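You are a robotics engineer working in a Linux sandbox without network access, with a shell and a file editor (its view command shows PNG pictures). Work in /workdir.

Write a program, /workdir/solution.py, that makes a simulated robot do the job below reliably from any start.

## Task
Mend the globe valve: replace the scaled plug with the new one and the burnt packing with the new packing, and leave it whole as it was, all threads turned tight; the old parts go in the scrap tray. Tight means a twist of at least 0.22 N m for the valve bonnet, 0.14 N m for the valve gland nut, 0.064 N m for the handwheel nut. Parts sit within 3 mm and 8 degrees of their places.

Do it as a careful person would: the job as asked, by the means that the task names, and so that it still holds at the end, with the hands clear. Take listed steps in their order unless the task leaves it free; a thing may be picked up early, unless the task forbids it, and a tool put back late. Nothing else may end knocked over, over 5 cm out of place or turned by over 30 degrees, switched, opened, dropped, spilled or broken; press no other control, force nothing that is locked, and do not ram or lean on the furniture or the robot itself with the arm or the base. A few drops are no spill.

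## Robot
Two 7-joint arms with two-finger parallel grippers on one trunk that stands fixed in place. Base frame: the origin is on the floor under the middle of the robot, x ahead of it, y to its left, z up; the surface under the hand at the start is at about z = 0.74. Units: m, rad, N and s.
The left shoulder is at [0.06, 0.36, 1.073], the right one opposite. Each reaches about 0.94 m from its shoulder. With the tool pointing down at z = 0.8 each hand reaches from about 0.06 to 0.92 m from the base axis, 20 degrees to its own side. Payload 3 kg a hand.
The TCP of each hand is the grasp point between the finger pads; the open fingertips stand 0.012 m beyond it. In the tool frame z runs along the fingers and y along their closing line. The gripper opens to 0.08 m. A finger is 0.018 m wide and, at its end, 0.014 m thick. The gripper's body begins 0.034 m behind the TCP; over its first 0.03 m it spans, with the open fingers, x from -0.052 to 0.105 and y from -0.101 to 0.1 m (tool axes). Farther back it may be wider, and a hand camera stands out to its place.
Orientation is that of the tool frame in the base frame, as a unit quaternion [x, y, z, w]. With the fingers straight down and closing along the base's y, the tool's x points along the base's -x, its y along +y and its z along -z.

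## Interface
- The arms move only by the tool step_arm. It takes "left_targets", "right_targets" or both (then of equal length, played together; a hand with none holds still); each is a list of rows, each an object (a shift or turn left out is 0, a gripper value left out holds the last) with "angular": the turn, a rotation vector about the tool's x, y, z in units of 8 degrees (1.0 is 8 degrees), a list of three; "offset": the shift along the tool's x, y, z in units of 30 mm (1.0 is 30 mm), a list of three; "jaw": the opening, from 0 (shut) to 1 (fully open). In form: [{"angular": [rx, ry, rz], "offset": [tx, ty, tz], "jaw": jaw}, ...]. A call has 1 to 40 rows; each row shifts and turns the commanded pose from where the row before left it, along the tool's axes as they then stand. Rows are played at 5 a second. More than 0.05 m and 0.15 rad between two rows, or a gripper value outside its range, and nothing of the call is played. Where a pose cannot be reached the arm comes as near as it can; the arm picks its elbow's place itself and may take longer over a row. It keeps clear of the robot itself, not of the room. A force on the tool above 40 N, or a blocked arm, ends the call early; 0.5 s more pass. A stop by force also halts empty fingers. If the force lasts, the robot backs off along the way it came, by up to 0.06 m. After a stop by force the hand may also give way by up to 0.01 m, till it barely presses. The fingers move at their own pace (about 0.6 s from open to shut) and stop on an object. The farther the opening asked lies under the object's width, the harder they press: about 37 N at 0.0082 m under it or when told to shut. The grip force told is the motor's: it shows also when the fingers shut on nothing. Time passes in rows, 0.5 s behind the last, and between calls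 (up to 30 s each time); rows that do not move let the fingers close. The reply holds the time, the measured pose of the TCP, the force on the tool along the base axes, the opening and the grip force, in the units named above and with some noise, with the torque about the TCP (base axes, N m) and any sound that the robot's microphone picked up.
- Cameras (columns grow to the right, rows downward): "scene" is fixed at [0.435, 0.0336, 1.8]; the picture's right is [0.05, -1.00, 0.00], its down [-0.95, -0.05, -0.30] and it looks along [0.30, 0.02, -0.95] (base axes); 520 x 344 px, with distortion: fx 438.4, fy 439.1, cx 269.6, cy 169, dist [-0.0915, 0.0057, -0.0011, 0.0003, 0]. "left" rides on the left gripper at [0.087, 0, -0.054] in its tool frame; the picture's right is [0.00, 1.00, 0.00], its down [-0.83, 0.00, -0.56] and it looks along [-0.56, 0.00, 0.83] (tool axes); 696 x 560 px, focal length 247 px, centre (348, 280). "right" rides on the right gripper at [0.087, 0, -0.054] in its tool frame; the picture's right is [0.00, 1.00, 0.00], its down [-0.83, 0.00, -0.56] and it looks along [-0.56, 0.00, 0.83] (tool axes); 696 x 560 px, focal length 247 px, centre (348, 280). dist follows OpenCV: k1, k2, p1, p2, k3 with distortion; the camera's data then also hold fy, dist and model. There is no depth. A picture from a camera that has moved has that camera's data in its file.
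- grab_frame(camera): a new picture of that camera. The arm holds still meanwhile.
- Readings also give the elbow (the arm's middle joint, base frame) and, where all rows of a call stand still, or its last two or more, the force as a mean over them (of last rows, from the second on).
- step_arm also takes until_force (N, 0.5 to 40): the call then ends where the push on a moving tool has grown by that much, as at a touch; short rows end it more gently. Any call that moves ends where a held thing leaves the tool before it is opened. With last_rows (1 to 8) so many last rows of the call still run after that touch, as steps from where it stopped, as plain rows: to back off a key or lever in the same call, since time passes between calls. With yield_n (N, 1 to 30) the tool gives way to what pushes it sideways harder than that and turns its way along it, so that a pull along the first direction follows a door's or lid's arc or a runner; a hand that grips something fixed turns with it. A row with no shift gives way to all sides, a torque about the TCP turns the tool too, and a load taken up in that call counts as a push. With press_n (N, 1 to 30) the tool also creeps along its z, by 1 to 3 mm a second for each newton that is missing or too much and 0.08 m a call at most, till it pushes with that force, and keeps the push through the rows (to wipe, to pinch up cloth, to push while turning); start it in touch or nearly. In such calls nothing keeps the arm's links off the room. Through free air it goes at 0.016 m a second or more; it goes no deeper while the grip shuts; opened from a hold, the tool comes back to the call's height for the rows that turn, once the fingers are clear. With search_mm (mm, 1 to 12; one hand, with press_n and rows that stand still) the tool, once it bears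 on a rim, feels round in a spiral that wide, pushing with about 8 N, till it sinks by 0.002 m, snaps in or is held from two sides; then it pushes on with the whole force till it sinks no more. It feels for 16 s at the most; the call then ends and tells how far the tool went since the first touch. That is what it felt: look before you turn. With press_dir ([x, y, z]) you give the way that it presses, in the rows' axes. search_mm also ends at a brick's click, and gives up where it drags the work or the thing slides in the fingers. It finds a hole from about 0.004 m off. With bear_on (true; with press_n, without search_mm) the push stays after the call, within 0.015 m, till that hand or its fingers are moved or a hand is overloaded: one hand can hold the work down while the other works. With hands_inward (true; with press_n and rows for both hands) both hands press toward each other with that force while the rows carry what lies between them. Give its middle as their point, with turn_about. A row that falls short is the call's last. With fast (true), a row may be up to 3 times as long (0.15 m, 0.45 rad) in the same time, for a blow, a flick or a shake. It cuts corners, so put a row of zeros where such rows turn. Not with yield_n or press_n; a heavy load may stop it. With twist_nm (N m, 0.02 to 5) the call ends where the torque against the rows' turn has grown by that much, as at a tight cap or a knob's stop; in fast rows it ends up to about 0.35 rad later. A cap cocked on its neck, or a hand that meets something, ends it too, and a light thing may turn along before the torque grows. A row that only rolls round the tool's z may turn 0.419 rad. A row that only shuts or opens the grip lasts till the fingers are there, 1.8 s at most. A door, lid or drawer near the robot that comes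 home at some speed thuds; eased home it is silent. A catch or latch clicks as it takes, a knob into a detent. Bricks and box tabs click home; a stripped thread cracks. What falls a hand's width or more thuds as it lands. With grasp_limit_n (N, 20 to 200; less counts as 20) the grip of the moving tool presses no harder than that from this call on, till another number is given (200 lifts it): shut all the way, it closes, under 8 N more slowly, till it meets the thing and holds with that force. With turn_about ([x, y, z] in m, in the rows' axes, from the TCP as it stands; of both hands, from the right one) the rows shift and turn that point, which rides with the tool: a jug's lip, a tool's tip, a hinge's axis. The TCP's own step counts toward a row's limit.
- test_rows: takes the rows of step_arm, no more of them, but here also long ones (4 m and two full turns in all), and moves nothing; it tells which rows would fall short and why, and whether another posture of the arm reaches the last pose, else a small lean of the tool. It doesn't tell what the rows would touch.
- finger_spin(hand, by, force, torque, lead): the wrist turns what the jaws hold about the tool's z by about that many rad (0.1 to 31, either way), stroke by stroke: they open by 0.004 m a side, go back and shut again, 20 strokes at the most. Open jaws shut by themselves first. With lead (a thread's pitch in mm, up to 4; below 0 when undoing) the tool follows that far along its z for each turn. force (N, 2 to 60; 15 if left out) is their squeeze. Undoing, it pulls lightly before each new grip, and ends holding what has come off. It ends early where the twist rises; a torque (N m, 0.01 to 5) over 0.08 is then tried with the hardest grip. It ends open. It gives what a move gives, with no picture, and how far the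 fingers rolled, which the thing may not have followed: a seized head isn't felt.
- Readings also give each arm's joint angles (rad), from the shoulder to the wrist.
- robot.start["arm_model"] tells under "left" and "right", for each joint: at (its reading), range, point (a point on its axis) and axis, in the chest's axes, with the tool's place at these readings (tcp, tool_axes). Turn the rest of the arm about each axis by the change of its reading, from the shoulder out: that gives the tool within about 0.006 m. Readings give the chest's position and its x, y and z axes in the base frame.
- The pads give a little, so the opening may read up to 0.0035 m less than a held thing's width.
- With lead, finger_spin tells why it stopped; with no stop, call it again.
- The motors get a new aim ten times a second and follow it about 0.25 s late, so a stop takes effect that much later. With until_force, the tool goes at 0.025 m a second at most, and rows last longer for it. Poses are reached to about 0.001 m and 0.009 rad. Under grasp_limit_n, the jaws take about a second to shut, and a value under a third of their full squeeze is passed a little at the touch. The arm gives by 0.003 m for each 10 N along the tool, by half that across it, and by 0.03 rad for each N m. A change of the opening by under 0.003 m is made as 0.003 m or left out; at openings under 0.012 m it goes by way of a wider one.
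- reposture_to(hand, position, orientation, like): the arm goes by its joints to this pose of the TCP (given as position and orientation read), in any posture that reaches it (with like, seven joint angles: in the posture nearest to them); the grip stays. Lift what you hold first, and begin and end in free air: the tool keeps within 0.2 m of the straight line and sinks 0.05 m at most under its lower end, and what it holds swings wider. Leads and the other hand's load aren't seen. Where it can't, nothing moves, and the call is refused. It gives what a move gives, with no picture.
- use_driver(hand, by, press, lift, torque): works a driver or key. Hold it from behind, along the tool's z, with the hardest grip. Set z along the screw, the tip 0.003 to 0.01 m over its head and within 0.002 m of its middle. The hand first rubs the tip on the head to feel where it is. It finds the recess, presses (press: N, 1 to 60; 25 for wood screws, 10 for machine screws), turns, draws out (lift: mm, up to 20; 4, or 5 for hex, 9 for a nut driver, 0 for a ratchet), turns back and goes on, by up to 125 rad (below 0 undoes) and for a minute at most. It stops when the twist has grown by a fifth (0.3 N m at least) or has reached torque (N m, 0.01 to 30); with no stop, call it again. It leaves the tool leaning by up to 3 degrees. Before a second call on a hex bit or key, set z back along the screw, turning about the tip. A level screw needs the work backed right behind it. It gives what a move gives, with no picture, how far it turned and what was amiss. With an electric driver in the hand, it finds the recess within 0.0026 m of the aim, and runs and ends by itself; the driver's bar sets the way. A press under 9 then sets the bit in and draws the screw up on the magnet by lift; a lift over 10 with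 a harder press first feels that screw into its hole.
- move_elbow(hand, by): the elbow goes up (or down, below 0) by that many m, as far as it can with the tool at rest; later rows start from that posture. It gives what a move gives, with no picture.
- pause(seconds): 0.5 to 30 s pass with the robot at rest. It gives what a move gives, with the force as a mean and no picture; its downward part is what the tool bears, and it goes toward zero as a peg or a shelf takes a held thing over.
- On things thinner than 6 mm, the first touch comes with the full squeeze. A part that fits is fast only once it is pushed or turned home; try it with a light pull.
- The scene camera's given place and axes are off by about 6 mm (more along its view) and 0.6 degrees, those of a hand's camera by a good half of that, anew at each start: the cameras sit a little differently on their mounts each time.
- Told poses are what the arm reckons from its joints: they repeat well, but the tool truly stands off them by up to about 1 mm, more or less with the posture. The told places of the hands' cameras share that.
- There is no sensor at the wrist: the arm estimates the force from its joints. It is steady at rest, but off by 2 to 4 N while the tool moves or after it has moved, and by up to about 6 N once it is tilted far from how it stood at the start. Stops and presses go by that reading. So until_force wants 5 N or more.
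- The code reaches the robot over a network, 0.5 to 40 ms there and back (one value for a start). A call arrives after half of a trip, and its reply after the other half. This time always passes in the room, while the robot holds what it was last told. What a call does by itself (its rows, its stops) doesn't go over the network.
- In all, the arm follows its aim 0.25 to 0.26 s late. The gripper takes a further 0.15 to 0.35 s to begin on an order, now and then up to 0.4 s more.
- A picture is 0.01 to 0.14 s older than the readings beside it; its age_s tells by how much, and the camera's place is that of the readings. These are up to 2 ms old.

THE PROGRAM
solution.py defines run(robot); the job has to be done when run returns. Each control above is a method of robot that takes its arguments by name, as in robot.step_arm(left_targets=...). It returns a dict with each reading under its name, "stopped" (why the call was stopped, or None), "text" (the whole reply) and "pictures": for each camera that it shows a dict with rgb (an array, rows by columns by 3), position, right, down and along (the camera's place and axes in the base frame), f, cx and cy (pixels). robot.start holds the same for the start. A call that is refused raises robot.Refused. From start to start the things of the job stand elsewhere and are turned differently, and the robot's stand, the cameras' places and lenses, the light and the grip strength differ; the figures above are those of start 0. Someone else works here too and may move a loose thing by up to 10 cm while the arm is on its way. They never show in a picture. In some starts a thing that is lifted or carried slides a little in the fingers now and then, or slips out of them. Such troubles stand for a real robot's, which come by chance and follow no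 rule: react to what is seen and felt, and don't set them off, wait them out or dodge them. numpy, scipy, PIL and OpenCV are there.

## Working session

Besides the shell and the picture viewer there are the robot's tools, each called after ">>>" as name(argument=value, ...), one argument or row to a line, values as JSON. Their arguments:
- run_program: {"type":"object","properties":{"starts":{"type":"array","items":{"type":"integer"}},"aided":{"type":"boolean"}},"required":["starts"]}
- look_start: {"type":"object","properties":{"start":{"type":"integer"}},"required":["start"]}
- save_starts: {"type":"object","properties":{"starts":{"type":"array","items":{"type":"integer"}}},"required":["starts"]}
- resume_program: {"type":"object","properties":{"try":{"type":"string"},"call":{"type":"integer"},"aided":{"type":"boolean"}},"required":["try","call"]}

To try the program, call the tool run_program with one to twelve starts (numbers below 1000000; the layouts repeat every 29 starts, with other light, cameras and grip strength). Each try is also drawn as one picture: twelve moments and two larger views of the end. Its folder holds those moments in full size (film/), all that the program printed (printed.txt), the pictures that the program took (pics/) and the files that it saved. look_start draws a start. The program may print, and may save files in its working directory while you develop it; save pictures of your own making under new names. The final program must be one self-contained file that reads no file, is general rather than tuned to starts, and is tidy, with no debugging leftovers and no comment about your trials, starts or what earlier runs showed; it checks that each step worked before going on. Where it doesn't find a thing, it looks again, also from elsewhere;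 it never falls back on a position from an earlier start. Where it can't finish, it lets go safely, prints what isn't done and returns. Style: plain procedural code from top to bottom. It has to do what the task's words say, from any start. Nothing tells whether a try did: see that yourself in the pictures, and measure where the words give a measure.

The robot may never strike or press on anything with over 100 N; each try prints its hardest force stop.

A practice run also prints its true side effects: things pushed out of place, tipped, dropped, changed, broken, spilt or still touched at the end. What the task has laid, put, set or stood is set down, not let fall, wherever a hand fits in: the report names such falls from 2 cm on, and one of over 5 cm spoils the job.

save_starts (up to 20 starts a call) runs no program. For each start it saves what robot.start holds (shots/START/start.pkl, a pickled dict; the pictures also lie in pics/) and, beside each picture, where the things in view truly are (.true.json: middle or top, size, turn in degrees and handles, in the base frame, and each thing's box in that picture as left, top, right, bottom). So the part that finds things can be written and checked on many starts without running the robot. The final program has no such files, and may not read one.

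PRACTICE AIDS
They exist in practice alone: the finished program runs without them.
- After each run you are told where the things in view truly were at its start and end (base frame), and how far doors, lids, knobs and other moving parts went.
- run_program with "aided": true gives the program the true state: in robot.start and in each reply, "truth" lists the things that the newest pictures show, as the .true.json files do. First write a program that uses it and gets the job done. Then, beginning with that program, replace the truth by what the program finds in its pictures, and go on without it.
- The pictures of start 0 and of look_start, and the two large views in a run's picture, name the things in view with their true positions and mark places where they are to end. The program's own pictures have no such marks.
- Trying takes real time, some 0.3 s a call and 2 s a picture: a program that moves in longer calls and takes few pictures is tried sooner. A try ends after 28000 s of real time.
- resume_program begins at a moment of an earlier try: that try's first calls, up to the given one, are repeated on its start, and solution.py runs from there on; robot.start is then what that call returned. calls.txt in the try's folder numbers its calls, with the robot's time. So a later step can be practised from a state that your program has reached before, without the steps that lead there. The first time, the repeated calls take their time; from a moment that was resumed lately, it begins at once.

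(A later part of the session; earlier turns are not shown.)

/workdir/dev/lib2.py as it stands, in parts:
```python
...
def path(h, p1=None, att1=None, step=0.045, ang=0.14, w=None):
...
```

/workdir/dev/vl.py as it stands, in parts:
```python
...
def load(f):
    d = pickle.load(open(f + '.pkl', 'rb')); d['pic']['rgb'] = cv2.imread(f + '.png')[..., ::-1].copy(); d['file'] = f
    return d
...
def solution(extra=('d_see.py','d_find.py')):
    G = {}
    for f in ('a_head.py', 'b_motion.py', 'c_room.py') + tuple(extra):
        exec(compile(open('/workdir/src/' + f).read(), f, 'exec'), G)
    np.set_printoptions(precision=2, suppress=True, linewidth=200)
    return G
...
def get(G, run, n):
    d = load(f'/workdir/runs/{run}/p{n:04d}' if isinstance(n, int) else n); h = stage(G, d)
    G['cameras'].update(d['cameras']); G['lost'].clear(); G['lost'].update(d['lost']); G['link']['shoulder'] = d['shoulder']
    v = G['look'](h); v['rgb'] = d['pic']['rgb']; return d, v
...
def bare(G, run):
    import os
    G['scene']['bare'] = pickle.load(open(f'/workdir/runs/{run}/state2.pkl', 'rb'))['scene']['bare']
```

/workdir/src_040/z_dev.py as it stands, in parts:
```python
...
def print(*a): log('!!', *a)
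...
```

View /workdir/pics/m.png

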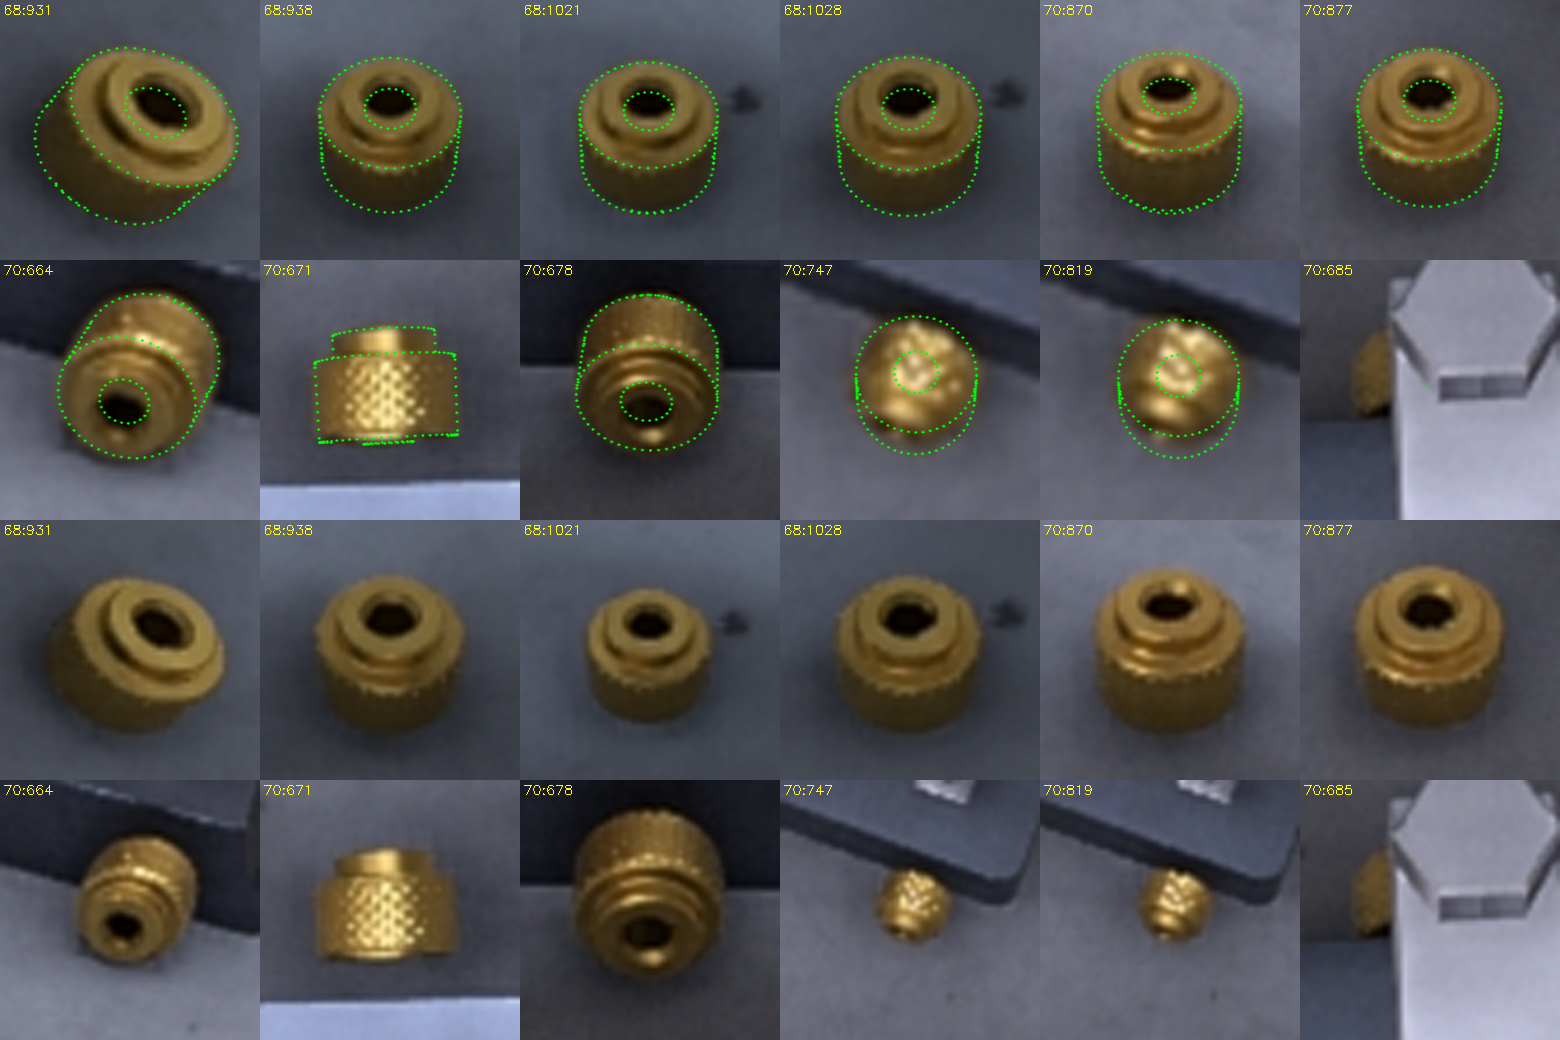

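```bash
cd /workdir; cat dev/ds.py dev/t14.py; sleep 60; cat /tmp/t14.txt | cut -c1-150
```

```text
# builds dev/ds.pkl : (file, name) of close views with fresh truth
import sys,glob,re,pickle; sys.path.insert(0,'/workdir/dev')
import vl, numpy as np
G=vl.solution(); rng=np.random.default_rng(0); out=[]
for rd in sorted(glob.glob('/workdir/runs/03[5-9]_*')+glob.glob('/workdir/runs/04*')):
    run=rd.split('/')[-1]; L=open(rd+'/log.txt').read()
    items=[]
    if '@C' in L:
        for m in re.finditer(r'@C close (.*?) \[.*? (\d+)\n(.*?)(?:@C end|!! collect)',L,re.S):
            items+=[(int(n),m[1]) for n in re.findall(r'#(\d+) pic',m[3])]
    else:
        items=[(int(m[1]),m[2]) for m in re.finditer(r'#(\d+) pic \w+\n@L (.*?) (?:True|False)',L)]
    seen={}
    for n,name in items:
        f=f'{rd}/p{n:04d}'; m=vl.meta(f); t=m['known'].get(vl.NAMES[name])
        if not t: continue
        c=np.array(t['centre']); pic=m['pic']; rel=c-pic['position']; z=rel@pic['along']
        u=np.array([rel@pic['right'],rel@pic['down']])/max(z,1e-3)*pic['f']
        if z<0.03 or np.linalg.norm(rel)>0.24 or abs(u[0])>300 or not -230<u[1]<170 or c[2]>0.8: continue
        up=t['tilt']<12
        if '@C' not in L and up and rng.random()>0.07: continue
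        key=(name,*c.round(2)); seen[key]=seen.get(key,0)+1
        if seen[key]>6: continue
        out.append((run,n,name,t))
pickle.dump(out,open('/workdir/dev/ds.pkl','wb'))
import collections
print(len(out),sorted(collections.Counter((n,'up' if t['tilt']<12 else 'flip' if t['tilt']>168 else 'lying') for r,_,n,t in out).items()))
# t14.py [which names,] : see_loose on the labelled close views
import sys,pickle,collections,time; sys.path.insert(0,'/workdir/dev')
import vl, numpy as np
from multiprocessing import Pool
G=vl.solution()
if len(sys.argv)>2: exec(sys.argv[2],G)
def one(item):
    run,n,name,t=item; d,v=vl.get(G,run,n); vl.bare(G,run); c=np.array(t['centre'])
    G['loose'].pop(name,None); G['opinions'].clear()
    rng=np.random.default_rng(n); cls='up' if t['tilt']<12 or t['tilt']>168 and name in G['REVERSIBLE']+('wheel',) else 'flip' if t['tilt']>168 else 'lying'
    s=G['see_loose'](v,name,c+[*rng.uniform(-0.006,0.006,2),0])
    if not s: return run,n,name,cls,'miss',0,0
    p=G['loose'][name]; ax=p['axes'][:,2]; e=np.linalg.norm((G['middle_of'](name,p['foot'],p['axes'])-c)[:2])
    mine='up' if ax[2]>0.9 or ax[2]<-0.9 and name in G['REVERSIBLE']+('wheel',) else 'flip' if ax[2]<-0.9 else 'lying'
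    h=np.degrees(np.arctan2(ax[1],ax[0]))
    if e>0.004: r='place'
    elif mine!=cls: r='stance'
    elif cls=='lying' and 'plug' not in name and abs((h-t['yaw']+45)%90-45)>12: r='heading'
    else: r='ok'
    return run,n,name,cls,r,round(float(s),2),int(h)
if __name__=='__main__':
    ds=pickle.load(open('/workdir/dev/ds.pkl','rb'))
    if len(sys.argv)>1 and sys.argv[1]!='all': ds=[i for i in ds if i[2] in sys.argv[1].split(',')]
    t0=time.time()
    with Pool(2) as p: R=p.map(one,ds,4)
    pickle.dump(R,open('/workdir/dev/t14.pkl','wb'))
    S=collections.defaultdict(list)
    for r in R: S[r[2],r[3]].append(r)
    for k,rs in sorted(S.items()):
        ok=[r[5] for r in rs if r[4]=='ok']
        print(k,dict(collections.Counter(r[4] for r in rs)),'score',np.percentile(ok,[0,20,50]) if ok else '')
    print('ok',sum(r[4]=='ok' for r in R),'of',len(R),int(time.time()-t0),'s')
```

```bash
cd /workdir; sleep 120; cat /tmp/t14.txt | cut -c1-150; python dev/ds.py; cat > dev/t21.py <<'EOF'
# t21.py names : caches rival fits with their dashes' strengths for tuning the stance choice
import sys,pickle; sys.path.insert(0,'/workdir/dev')
import vl, numpy as np
from multiprocessing import Pool
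G=vl.solution()
if len(sys.argv)>2: exec(sys.argv[2],G)
def one(item):
    run,n,name,t=item; d,v=vl.get(G,run,n); vl.bare(G,run); c=np.array(t['centre']); G['loose'].pop(name,None)
    v=G['unexplained'](v,name); rng=np.random.default_rng(n)
    fits=[G['refine'](v,name,f) for f in G['fit_loose']([v],name,c+[*rng.uniform(-0.006,0.006,2),0],0.014)[:8]]
    out=[]; cls='up' if t['tilt']<12 or t['tilt']>168 and name in G['REVERSIBLE'] else 'flip' if t['tilt']>168 else 'lying'
    for f in fits:
        foot,axes=G['resting'](name,*f[1:]); ax=axes[:,2]
        if G['apart'](f[1],c)>0.008: continue
        px=G['project'](v,G['part_outline'](v,name,foot,axes)@axes.T+foot)
        st=(G['sample'](v['edges'],px.mean(1))[:,:2]*G['normals_of'](px)[1]).sum(1)
        gr=(G['sample'](v['grain'],px.mean(1))*G['normals_of'](px)[1]).sum(1)
        w=np.linalg.norm(px[:,0]-px[:,1],axis=1)*G['sample'](v['clear'],px.mean(1))
        mine='up' if ax[2]>0.9 or ax[2]<-0.9 and name in G['REVERSIBLE'] else 'flip' if ax[2]<-0.9 else 'lying'
        h=np.degrees(np.arctan2(ax[1],ax[0]))
        good=mine==cls and (cls!='lying' or abs((h-t['yaw']+45)%90-45)<15)
        out.append(dict(score=f[0],st=st,gr=gr,w=w,tint=G['tint'](v,name,foot,axes),good=good,mine=mine,h=h,scale=v['focal']*G['PARTS'][name]['wide']/np.linalg.norm(v['eye']-c)))
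    return run,n,name,cls,out
if __name__=='__main__':
    ds=[i for i in pickle.load(open('/workdir/dev/ds.pkl','rb')) if i[2] in sys.argv[1].split(',')]
    with Pool(2) as p: R=p.map(one,ds,4)
    pickle.dump(R,open('/workdir/dev/t21.pkl','wb')); print(len(R))
EOF
time OMP_NUM_THREADS=1 python dev/t21.py "nut,gland,follower,old packing,new packing"
```

```text
677 [(('follower', 'flip'), 23), (('follower', 'lying'), 18), (('follower', 'up'), 46), (('gland', 'flip'), 11), (('gland', 'lying'), 58), (('gland', 'up'), 16), (('new packing', 'flip'), 51), (('new packing', 'lying'), 36), (('new packing', 'up'), 30), (('new plug', 'lying'), 43), (('new plug', 'up'), 25), (('nut', 'flip'), 6), (('nut', 'lying'), 56), (('nut', 'up'), 14), (('old packing', 'flip'), 14), (('old packing', 'lying'), 6), (('old packing', 'up'), 24), (('old plug', 'lying'), 30), (('old plug', 'up'), 15), (('spindle', 'lying'), 72), (('spindle', 'up'), 20), (('washer', 'flip'), 13), (('washer', 'up'), 22), (('wheel', 'flip'), 9), (('wheel', 'up'), 19)]
409
real	3m6.145s
user	3m52.755s
sys	0m5.242s
```

```bash
cd /workdir; ps aux | grep t14 | head -3; cat /tmp/t14.txt | cut -c1-150; cat > dev/t22.py <<'EOF'
import pickle, numpy as np, collections
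R=pickle.load(open('/workdir/dev/t21.pkl','rb'))
def ev(f,label):
    C=collections.Counter(); N=collections.Counter()
    for run,n,name,cls,out in R:
        if not any(o['good'] for o in out): continue
        top=max(o['score'] for o in out); out=[o for o in out if o['score']>top/2]
        if not out: continue
        w=[f(o)+0.03*(o['mine']=='up') for o in out]
        k=(name.split()[-1][:4],cls); N[k]+=1; C[k]+=not out[int(np.argmax(w))]['good']
    print(label,sum(C.values()),' '.join(f'{k[0]}-{k[1]}:{C[k]}/{N[k]}' for k in sorted(N)))
def cr(o,c): s=o['st'].clip(0); return s/(s+c*c)
ev(lambda o:o['w']@cr(o,.05)/max(o['w'].sum(),1)*o['tint'],'now')
for c in (.03,.05,.08):
  for s0 in (.1,.2,.3,.4):
    ev(lambda o:(s0+o['w']@(cr(o,c)-s0)/(6*o['scale']))*o['tint'],f'c{c} s{s0}')
for s0 in (.3,.45,.6):
    ev(lambda o:(s0+o['w']@(o['gr']-s0)/(6*o['scale']))*o['tint'],f'grain s{s0}')
print(np.percentile([o['w'].sum()/o['scale'] for r in R for o in r[4]],[5,50,95]))
EOF
python dev/t22.py
```

```text
agent    12600  0.0  0.0   4320  2608 ?        S    09:59   0:00 grep t14
('follower', 'lying') {'heading': 4, 'ok': 3, 'place': 1} score [0.39 0.41 0.43]
('follower', 'up') {'ok': 54, 'miss': 3, 'place': 2} score [0.6  0.71 0.76]
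('gland', 'flip') {'ok': 7} score [0.65 0.77 0.81]
('gland', 'lying') {'ok': 42} score [0.62 0.79 0.82]
('gland', 'up') {'ok': 10} score [0.9  0.92 0.93]
('new packing', 'lying') {'place': 2, 'ok': 21, 'miss': 3, 'heading': 1} score [0.51 0.54 0.58]
('new packing', 'up') {'ok': 52, 'miss': 6, 'place': 1} score [0.62 0.74 0.79]
('new plug', 'lying') {'ok': 33} score [0.34 0.46 0.53]
('new plug', 'up') {'ok': 22} score [0.32 0.7  0.73]
('nut', 'lying') {'stance': 7, 'ok': 34, 'miss': 1} score [0.53 0.61 0.68]
('nut', 'up') {'ok': 10, 'miss': 1} score [0.35 0.8  0.85]
('old packing', 'lying') {'ok': 6} score [0.62 0.62 0.64]
('old packing', 'up') {'ok': 36, 'place': 1} score [0.68 0.78 0.82]
('old plug', 'lying') {'ok': 22} score [0.38 0.39 0.44]
('old plug', 'up') {'ok': 15} score [0.37 0.46 0.56]
('spindle', 'lying') {'place': 10, 'miss': 1, 'stance': 1} score 
('spindle', 'up') {'ok': 16} score [0.63 0.68 0.73]
('washer', 'up') {'ok': 29, 'miss': 2} score [0.8  0.89 0.91]
('wheel', 'up') {'ok': 21} score [0.53 0.75 0.81]
ok 433 of 480 418 s
now 22 foll-lying:5/18 foll-up:1/66 glan-flip:0/11 glan-lying:0/58 glan-up:0/16 nut-flip:6/6 nut-lying:10/55 nut-up:0/13 pack-lying:0/40 pack-up:0/108
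c0.03 s0.1 28 foll-lying:4/18 foll-up:0/66 glan-flip:0/11 glan-lying:0/58 glan-up:0/16 nut-flip:0/6 nut-lying:23/55 nut-up:1/13 pack-lying:0/40 pack-up:0/108
c0.03 s0.2 24 foll-lying:4/18 foll-up:0/66 glan-flip:0/11 glan-lying:0/58 glan-up:0/16 nut-flip:0/6 nut-lying:20/55 nut-up:0/13 pack-lying:0/40 pack-up:0/108
c0.03 s0.3 20 foll-lying:3/18 foll-up:0/66 glan-flip:0/11 glan-lying:0/58 glan-up:0/16 nut-flip:0/6 nut-lying:17/55 nut-up:0/13 pack-lying:0/40 pack-up:0/108
c0.03 s0.4 15 foll-lying:3/18 foll-up:0/66 glan-flip:0/11 glan-lying:0/58 glan-up:0/16 nut-flip:0/6 nut-lying:12/55 nut-up:0/13 pack-lying:0/40 pack-up:0/108
c0.05 s0.1 22 foll-lying:4/18 foll-up:0/66 glan-flip:0/11 glan-lying:0/58 glan-up:0/16 nut-flip:0/6 nut-lying:18/55 nut-up:0/13 pack-lying:0/40 pack-up:0/108
c0.05 s0.2 15 foll-lying:3/18 foll-up:0/66 glan-flip:0/11 glan-lying:0/58 glan-up:0/16 nut-flip:0/6 nut-lying:12/55 nut-up:0/13 pack-lying:0/40 pack-up:0/108
c0.05 s0.3 15 foll-lying:4/18 foll-up:0/66 glan-flip:0/11 glan-lying:0/58 glan-up:0/16 nut-flip:0/6 nut-lying:11/55 nut-up:0/13 pack-lying:0/40 pack-up:0/108
c0.05 s0.4 16 foll-lying:4/18 foll-up:0/66 glan-flip:0/11 glan-lying:0/58 glan-up:0/16 nut-flip:0/6 nut-lying:11/55 nut-up:0/13 pack-lying:1/40 pack-up:0/108
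c0.08 s0.1 17 foll-lying:5/18 foll-up:0/66 glan-flip:0/11 glan-lying:0/58 glan-up:0/16 nut-flip:0/6 nut-lying:12/55 nut-up:0/13 pack-lying:0/40 pack-up:0/108
c0.08 s0.2 15 foll-lying:5/18 foll-up:0/66 glan-flip:0/11 glan-lying:0/58 glan-up:0/16 nut-flip:0/6 nut-lying:10/55 nut-up:0/13 pack-lying:0/40 pack-up:0/108
c0.08 s0.3 15 foll-lying:5/18 foll-up:0/66 glan-flip:0/11 glan-lying:0/58 glan-up:0/16 nut-flip:1/6 nut-lying:8/55 nut-up:0/13 pack-lying:1/40 pack-up:0/108
c0.08 s0.4 18 foll-lying:5/18 foll-up:2/66 glan-flip:0/11 glan-lying:0/58 glan-up:0/16 nut-flip:3/6 nut-lying:7/55 nut-up:0/13 pack-lying:1/40 pack-up:0/108
grain s0.3 26 foll-lying:4/18 foll-up:0/66 glan-flip:0/11 glan-lying:0/58 glan-up:0/16 nut-flip:0/6 nut-lying:21/55 nut-up:0/13 pack-lying:1/40 pack-up:0/108
grain s0.45 25 foll-lying:4/18 foll-up:0/66 glan-flip:0/11 glan-lying:0/58 glan-up:0/16 nut-flip:2/6 nut-lying:18/55 nut-up:0/13 pack-lying:1/40 pack-up:0/108
grain s0.6 30 foll-lying:5/18 foll-up:1/66 glan-flip:0/11 glan-lying:0/58 glan-up:0/16 nut-flip:5/6 nut-lying:18/55 nut-up:0/13 pack-lying:1/40 pack-up:0/108
[4.02865187 6.77607512 9.02964941]
```

```bash
cd /workdir; cat >> dev/t22.py <<'EOF'
f=lambda o:(.3+o['w']@(cr(o,.05)-.3)/(6*o['scale']))*o['tint']+0.03*(o['mine']=='up')
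M=collections.defaultdict(list)
for run,n,name,cls,out in R:
    g=[f(o) for o in out if o['good']]; b=[(f(o),o['mine']) for o in out if not o['good']]
    if g and b:
        m=max(g)-max(b)[0]; M[name.split()[-1],cls].append(m)
        if m<0: print(run,n,name,cls,'taken for',max(b)[1],round(m,2))
for k,v in sorted(M.items()): print(k,np.percentile(v,[0,10,25,50]).round(2))
EOF
python dev/t22.py | tail -n +18
```

```text
037_start18 683 nut lying taken for up -0.09
039_start37 992 nut lying taken for flip -0.01
039_start37 999 nut lying taken for up -0.04
039_start37 1013 nut lying taken for flip -0.08
039_start37 1020 nut lying taken for flip -0.03
039_start44 500 nut lying taken for flip -0.1
039_start44 529 nut lying taken for up -0.03
039_start46 429 nut lying taken for flip -0.03
039_start46 450 nut lying taken for flip -0.04
040_start50 551 follower lying taken for up -0.15
040_start50 557 follower lying taken for up -0.06
040_start50 569 follower lying taken for up -0.11
040_start50 576 follower lying taken for up -0.0
041_start70 685 nut lying taken for up -0.03
041_start70 760 nut lying taken for flip -0.07
('follower', 'lying') [-0.15 -0.08  0.    0.02]
('follower', 'up') [0.01 0.06 0.11 0.15]
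('gland', 'flip') [0.14 0.16 0.18 0.21]
('gland', 'lying') [0.19 0.24 0.26 0.37]
('gland', 'up') [0.11 0.24 0.24 0.25]
('nut', 'flip') [0.05 0.06 0.07 0.09]
('nut', 'lying') [-0.1  -0.03  0.02  0.09]
('nut', 'up') [0.07 0.1  0.17 0.21]
('packing', 'lying') [0.01 0.03 0.08 0.11]
('packing', 'up') [0.04 0.09 0.28 0.38]
```

```bash
cd /workdir && ls && wc -l src/* && cat dev/cfg.json && cat src/a_head.py src/b_motion.py
```

```text
dev
pics
runs
shots
solution.py
src
src_035
src_039
src_040
src_truth
start0
  141 src/a_head.py
  231 src/b_motion.py
   88 src/c_room.py
  354 src/d_find.py
  151 src/d_search.py
  186 src/d_see.py
  253 src/e_handle.py
  250 src/f_valve.py
  188 src/g_job.py
  110 src/z_dev.py
 1952 total
{"extra":"drop.py","p":0.5,"most":1}
"""Mends a globe valve: strips it, swaps its plug and packing, and builds it up again."""
import re
from itertools import product

import cv2
import numpy as np
from scipy.optimize import least_squares
from scipy.spatial.transform import Rotation

TABLE = 0.74
SIDE = {'left': 1, 'right': -1}
OTHER = {'left': 'right', 'right': 'left'}
UP = np.array([0.0, 0.0, 1.0])
DOWN = np.diag([-1.0, 1.0, -1.0])
TURN = 2 * np.pi
TRAVEL = TABLE + 0.23
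REACH = 0.79
FINGERTIP = 0.012
CLEARANCE = 0.014   # how much wider than a part the fingers open to pass round it
TIGHT = 100     # the cost of a pose in which the hand barely fits
MAP_CELL = 0.002
CHROMA = 2.0    # how much more a change of hue counts toward an edge than one of brightness
FAINT = 0.015   # the slope of brightness, per pixel, at which an edge begins to count
CRISP = 0.05    # the slope of an edge that is more than a shadow's

# Metres. grip: the TCP over the part's foot; seat: the foot over the table in the whole valve.
# least: the score at which a fit in a picture counts as that part.
PARTS = {
    'nut': dict(tall=0.013, wide=0.017, jaws=0.016, grip=0.0145, seat=0.169, colour='brass', least=0.5),
    'washer': dict(tall=0.004, wide=0.025, jaws=0.0245, grip=0.0135, seat=0.165, colour='blue', least=0.4),
    'wheel': dict(tall=0.010, wide=0.056, jaws=0.0535, grip=0.013, seat=0.155, colour='red', least=0.35),
    'gland': dict(tall=0.032, wide=0.029, jaws=0.0288, grip=0.033, seat=0.112, colour='brass', least=0.42),
    'follower': dict(tall=0.009, wide=0.017, jaws=0.0166, grip=0.0158, seat=0.131, colour='steel', least=0.52),
    'old packing': dict(tall=0.011, wide=0.017, jaws=0.0166, grip=0.0135, seat=0.120, colour='burnt', least=0.48),
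    'new packing': dict(tall=0.011, wide=0.017, jaws=0.0166, grip=0.0135, seat=0.120, colour='white', least=0.38),
    'bonnet': dict(tall=0.048, wide=0.042, jaws=0.028, grip=0.040, seat=0.072, colour='copper', least=0.3),
    'spindle': dict(tall=0.0915, wide=0.042, jaws=0.0085, grip=0.065, seat=0.084, colour='copper', least=0.3),
    'old plug': dict(tall=0.050, wide=0.021, jaws=0.0112, grip=0.047, seat=0.048, colour='scale', least=0.28),
    'new plug': dict(tall=0.050, wide=0.021, jaws=0.0112, grip=0.047, seat=0.048, colour='brass', least=0.28),
}
REVERSIBLE = ('washer', 'wheel', 'follower', 'old packing', 'new packing')
# The tilts, in degrees, at which parts can lie that do not simply lie level.
LYING = {'old plug': (80, 98), 'new plug': (80, 98), 'spindle': (102,), 'wheel': (), 'washer': ()}
# Half sections of the turned parts: radius and height in millimetres.
PACKING = [(0, 0), (5.5, 0), (8.6, 0.3), (8.6, 10.7), (5.5, 11), (0, 11)]
PLUG = [(0, 0), (3.8, 0.6), (3.8, 10), (7.8, 10.3), (10.6, 14), (10.6, 18), (7.4, 20.3), (7.4, 34.5), (5.7, 35),
        (5.7, 49.5), (0, 50)]
SECTIONS = {
    'body': [(0, 72), (20.2, 72), (14.2, 75.5), (14.2, 82), (11.5, 82), (0, 82)],
    'bonnet': [(0, 0), (15.7, 0), (20.7, 0), (20.7, 15.6), (14.5, 21.2), (13.7, 39.5), (9.3, 40), (9.3, 47.5),
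               (5.8, 48), (0, 48)],
    'spindle': [(0, 0), (4.9, 0), (4.9, 71.3), (2.3, 80), (2.3, 91), (0, 91.5)],
    'follower': [(0, 0), (5.9, 0), (8.5, 0.4), (8.5, 8.6), (5.9, 9), (0, 9)],
    'gland': [(0, 0), (10.5, 0), (14.7, 0.2), (14.7, 31), (5.6, 32), (0, 32)],
    'wheel': [(21, 2.7), (25.8, 0), (27.6, 2.9), (27.6, 7.2), (22.7, 10), (21, 7.3)],
    'washer': [(0, 0), (12.6, 0), (12.6, 3.7), (3, 4), (0, 4)],
    'nut': [(0, 0), (2.8, 0), (6.4, 0), (6.4, 3), (8.8, 3.1), (8.8, 12.7), (3.2, 13.2), (0, 13.2)],
    'old packing': PACKING, 'new packing': PACKING, 'old plug': PLUG, 'new plug': PLUG,
}
# Logarithms of brightness, red over green and green over blue, all against the table; their spreads; and the mean
# likeness to that colour over a part in plain view.
COLOURS = {
    'table': ((-0.1, 0, 0), (0.35, 0.06, 0.08), 0.5),
    'yellow': ((0.1, 0.23, 1.09), (0.6, 0.12, 0.3), 0.5),
    'brass': ((-0.2, 0.24, 0.68), (0.7, 0.1, 0.22), 0.5),
    'copper': ((-0.6, 0.41, 0.52), (0.6, 0.12, 0.2), 0.4),
    'red': ((-0.8, 0.96, 0.07), (0.7, 0.3, 0.2), 0.3),
    'blue': ((-0.5, -0.42, -0.34), (0.6, 0.2, 0.2), 0.3),
    'burnt': ((-1.2, 0.12, 0.14), (0.45, 0.12, 0.17), 0.25),
    'scale': ((-0.7, 0.0, 0.2), (0.5, 0.08, 0.12), 0.4),
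    'white': ((0.5, 0.03, 0.06), (0.28, 0.06, 0.09), 0.18),
    'steel': ((-0.1, 0.01, 0.02), (0.45, 0.06, 0.1), 0.3),
}
SHADES = (0.0, 0.3, 0.6)    # how much the hand's shadow may take off the brightness
# Turns of each thread and its pitch.
THREADS = {'nut': (6, 0.0008), 'gland': (4, 0.0013), 'bonnet': (4, 0.0015)}
FLOORS = {'table': TABLE, 'tray': TABLE + 0.004, 'board': TABLE + 0.009, 'base': TABLE + 0.018}
BASE_SIZE = np.array([0.09, 0.14])
TRAY_SIZE = np.array([0.12, 0.10])
LEAFLET_WIDTH = 0.42
PAD_SHIFT = np.array([-0.0004, 0, -0.0024])
BODY_TOP = 0.082
BONNET_LIFT = 0.006
BONNET_HANG = 0.013
SPINDLE_TIP = 0.1755
LOWEST_OVER_SPINDLE = SPINDLE_TIP - 0.032

link = {}       # the robot and its newest readings
aim = {}        # hand: pose as x, y, z, yaw and the two parts of its lean
command = {}    # hand: position and axes that the robot has been told to hold
held = {}       # hand: name, foot and axes of the part in the tool's frame
loose = {}      # name: foot, axes and floor of a part that is off the valve
lost = {}       # name: where a part that has to be looked for was last
fitted = {}     # name: height of the foot over the table, for parts on the valve
opinions = {}   # name: a place, and for each look at the part there which axes it spoke for and how much
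cameras = {}    # hand: shift and turn of the camera on its mount, and the table's colour in it
scene = {}      # valve, tray, leaflet, the map of the bare table and the first views of it


class Setback(Exception):
    """A step did not work."""


class Missing(Setback):
    """A search has not found a part."""


class Caught(Setback):
    """A part would not come off the valve."""


# ---------------------------------------------------------------- where the parts are

def standing(name, height):
    """The height on the valve of a part and, with the spindle, of the bonnet that comes along with it."""
    bonnet = height - PARTS['spindle']['seat'] + PARTS['bonnet']['seat'] + BONNET_LIFT
    return {name: height, 'bonnet': bonnet} if name == 'spindle' else {name: height}


def forget(name):
    loose.pop(name, None)
    lost.pop(name, None)
    for part in standing(name, 0.0):
        fitted.pop(part, None)


def lose(name, last):
    """Notes that a part has to be looked for, and where it was last."""
    forget(name)
    lost[name] = np.array([*last[:2], TABLE])


def rest_height(name):
    """Where a part belongs now; those on the bonnet stand higher till it is screwed home."""
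    raised = name in ('old packing', 'new packing', 'follower', 'gland') and 'bonnet' in fitted
    return PARTS[name]['seat'] + (fitted['bonnet'] - PARTS['bonnet']['seat'] if raised else 0.0)


def note_fitted(name, height):
    forget(name)
    fitted.update(standing(name, height))


# ---------------------------------------------------------------- poses and motion

def spin(angle):
    return Rotation.from_rotvec([0, 0, angle]).as_matrix()


def heading(angle):
    return np.array([np.cos(angle), np.sin(angle), 0.0])


def make_pose(point, yaw, tilt=0.0, toward=None):
    """Tool pose with this yaw, its fingers tilted from straight down toward a direction."""
    toward = yaw if toward is None else toward
    return np.array([*point, yaw, tilt * np.sin(toward), -tilt * np.cos(toward)])


def axes_of(pose):
    return Rotation.from_rotvec([pose[4], pose[5], 0]).as_matrix() @ spin(pose[3]) @ DOWN


def swing(start, end):
    """The shortest turn from one direction to another, as a rotation vector."""
    normal = np.cross(start, end)
    size = np.linalg.norm(normal)
    return normal / max(size, 1e-12) * np.arctan2(size, start @ end)


def pose_of(point, axes, near_yaw):
    lean = swing(-UP, axes[:, 2])
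    flat = Rotation.from_rotvec(-lean).as_matrix() @ axes @ DOWN
    yaw = near_yaw + wrap(np.arctan2(flat[1, 0], flat[0, 0]) - near_yaw)
    return np.array([*point, yaw, lean[0], lean[1]])


def wrap(angle, period=TURN):
    return (angle + period / 2) % period - period / 2


def apart(point, other):
    """How far two points lie apart on the level."""
    return np.linalg.norm(np.subtract(point[:2], other[:2]))


def shifted(pose, by):
    return np.array([*(pose[:3] + by), *pose[3:]])


def at_height(pose, z):
    return shifted(pose, UP * (z - pose[2]))


def reading(hand, name):
    return link['readings'][f'{hand}_{name}']


def tool(hand):
    return np.array(reading(hand, 'position')), Rotation.from_quat(reading(hand, 'orientation')).as_matrix()


def from_shoulder(hand, point):
    return np.asarray(point)[:2] - link['shoulder'][hand][:2]


def bearing(hand, point):
    x, y = from_shoulder(hand, point)
    return np.arctan2(y, x)


def distance(hand, point):
    return np.linalg.norm(from_shoulder(hand, point))


def mid_yaw(hand, point):
    """The yaw at which the wrist's last joint stands in the middle of its range."""
    return bearing(hand, point) + SIDE[hand] * np.mean(link['roll range'][hand])


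def call(control, **arguments):
    try:
        reply = getattr(link['robot'], control)(**arguments)
    except link['robot'].Refused as refusal:
        raise Setback(f'{control} was refused: {refusal}')
    if 'time' in reply:
        link['readings'] = reply
    return reply


def adopt_measured(hand):
    point, axes = tool(hand)
    aim[hand] = pose_of(point, axes, bearing(hand, point) + SIDE[hand] * reading(hand, 'joint angles')[6])
    command[hand] = point, axes


def plan(hand, poses, step, turn):
    """Rows through the poses, rounded as the robot rounds them, and where they end."""
    last, (point, axes), rows = aim[hand], command[hand], []
    for pose in poses:
        change = pose - last
        count = int(np.ceil(max(np.linalg.norm(change[:3]) / step, np.linalg.norm(change[3:]) / turn, 1) - 1e-6))
        for k in range(1, count + 1):
            between = last + change * k / count
            offset = np.round(axes.T @ (between[:3] - point), 4)
            angular = np.round(Rotation.from_matrix(axes.T @ axes_of(between)).as_rotvec(), 3)
            point, axes = point + axes @ offset, axes @ Rotation.from_rotvec(angular).as_matrix()
            rows.append({'offset': (offset / 0.03).tolist(), 'angular': (angular / np.radians(8)).tolist()})
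        last = pose
    return rows, (point, axes)


def reachable(hand, *poses):
    rows, _ = plan(hand, poses, 0.25, 0.5)
    try:
        return 'fall short' not in call('test_rows', **{hand + '_targets': rows[:40]})['text']
    except Setback:
        return False


def jaw_row(opening):
    return {'jaw': float(np.clip(opening / 0.08, 0, 1))}


def play(hand, rows, **options):
    """Plays rows. True if a touch that was asked for ended them; any other stop is a setback."""
    for first in range(0, len(rows), 40):
        reply = call('step_arm', **{hand + '_targets': rows[first:first + 40]}, **options)
        stopped = reply['stopped'] or ''
        short = 'out of reach' in reply['text']
        if stopped or short:
            break
    if short or (stopped and "row's line" not in reply['text']):
        adopt_measured(hand)
    if hand in held and reading(hand, 'opening') < 0.85 * held[hand]['width']:
        adopt_measured(hand)
        name = held.pop(hand)['name']
        lose(name, aim[hand])
        raise Setback(f'the {name} slipped in the fingers')
    if short or (stopped and 'until_force' not in options):
        raise Setback(f'the {hand} arm did not get through: {stopped or "out of reach"}')
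    return bool(stopped)


def move(hand, *poses, step=0.045, turn=0.13, before=(), after=(), opening=None, **options):
    rows, command[hand] = plan(hand, poses, step, turn)
    aim[hand] = poses[-1]
    if opening is not None:
        rows[0].update(jaw_row(opening))
    return play(hand, [*before, *rows, *after], **options)


def glide(hand, pose, opening=None):
    """A move through free air; it also trims away drift between the plan and the readings."""
    rolling = abs(pose[3] - aim[hand][3]) > 0.6
    step = 0.045 if hand in held else 0.06
    move(hand, pose, step=step, turn=0.3 if rolling else 0.18, opening=opening, fast=True)
    (point, axes), (seen_point, seen_axes) = command[hand], tool(hand)
    error = Rotation.from_matrix(seen_axes @ axes.T).as_rotvec()
    command[hand] = point + 0.1 * (seen_point - point), Rotation.from_rotvec(0.1 * error).as_matrix() @ axes


def feel(hand, pose, force=6, step=0.002):
    """Goes slowly and straight to a pose. True if it touched something on the way."""
    start = aim[hand]
    way = (pose - start)[:3] / max(np.linalg.norm((pose - start)[:3]), 1e-9)
    touched = move(hand, pose, step=step, until_force=force)
    if touched and aim[hand] is pose:
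        back = way * (way @ (tool(hand)[0] - pose[:3]))
        aim[hand] = shifted(pose, back)
        command[hand] = command[hand][0] + back, command[hand][1]
    return touched


def set_jaws(hand, opening):
    play(hand, [jaw_row(opening)])
    return reading(hand, 'opening')


def rise(hand):
    if aim[hand][2] < TRAVEL - 0.03:
        glide(hand, at_height(aim[hand], TRAVEL))


def reposture(hand, pose):
    """Goes by the joints to a place high over a pose, with the elbow over the line from shoulder to hand."""
    height, ahead = max(aim[hand][2], pose[2], TRAVEL + 0.08), bearing(hand, pose)
    if aim[hand][2] < height - 0.01 and reachable(hand, at_height(aim[hand], height)):
        glide(hand, at_height(aim[hand], height))
    call('reposture_to', hand=hand, position=[*pose[:2].tolist(), float(height)],
         orientation=Rotation.from_matrix(axes_of(pose)).as_quat().tolist(),
         like=np.array([-SIDE[hand] * ahead, 0.4, 0, 1.5, 0, 1.2, SIDE[hand] * (pose[3] - ahead)]).tolist())
    adopt_measured(hand)


def untwist(hand, limit=0.55):
    """Straightens an arm whose elbow has wandered sideways, if it can be done."""
    if abs(reading(hand, 'joint angles')[2]) > limit and hand not in held and np.hypot(*aim[hand][4:]) < 0.3:
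        try:
            reposture(hand, aim[hand])
        except Setback as setback:
            print(f'The {hand} arm keeps its posture: {setback}.')


def cross(hand, pose, opening=None):
    """A move high over the table; by the joints if the arm cannot follow the straight line."""
    untwist(hand)
    if not reachable(hand, pose):
        reposture(hand, pose)
    glide(hand, pose, opening)


def travel(hand, pose, opening=None):
    """Up, across and down to a pose, with the other arm out of the way."""
    go_home(OTHER[hand])
    link['home'].discard(hand)
    rise(hand)
    cross(hand, at_height(pose, max(pose[2], TRAVEL)), opening)
    if pose[2] < TRAVEL - 1e-4:
        glide(hand, pose)


def go_home(hand):
    """Takes a hand out of the other's way; with a part in it, it stays low over the table."""
    if hand not in link['home'] and hand != link['holding']:
        rise(hand)
        if hand in held:
            cross(hand, make_pose(scene['valve'] + [-0.17, 0.22 * SIDE[hand], 0.23], 0.0))
        else:
            glide(hand, at_height(aim[hand], max(aim[hand][2], TRAVEL + 0.06)))
            cross(hand, make_pose(link['shoulder'][hand] + [0.33, 0.15 * SIDE[hand], 0.03], 0.0))
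        link['home'].add(hand)
```

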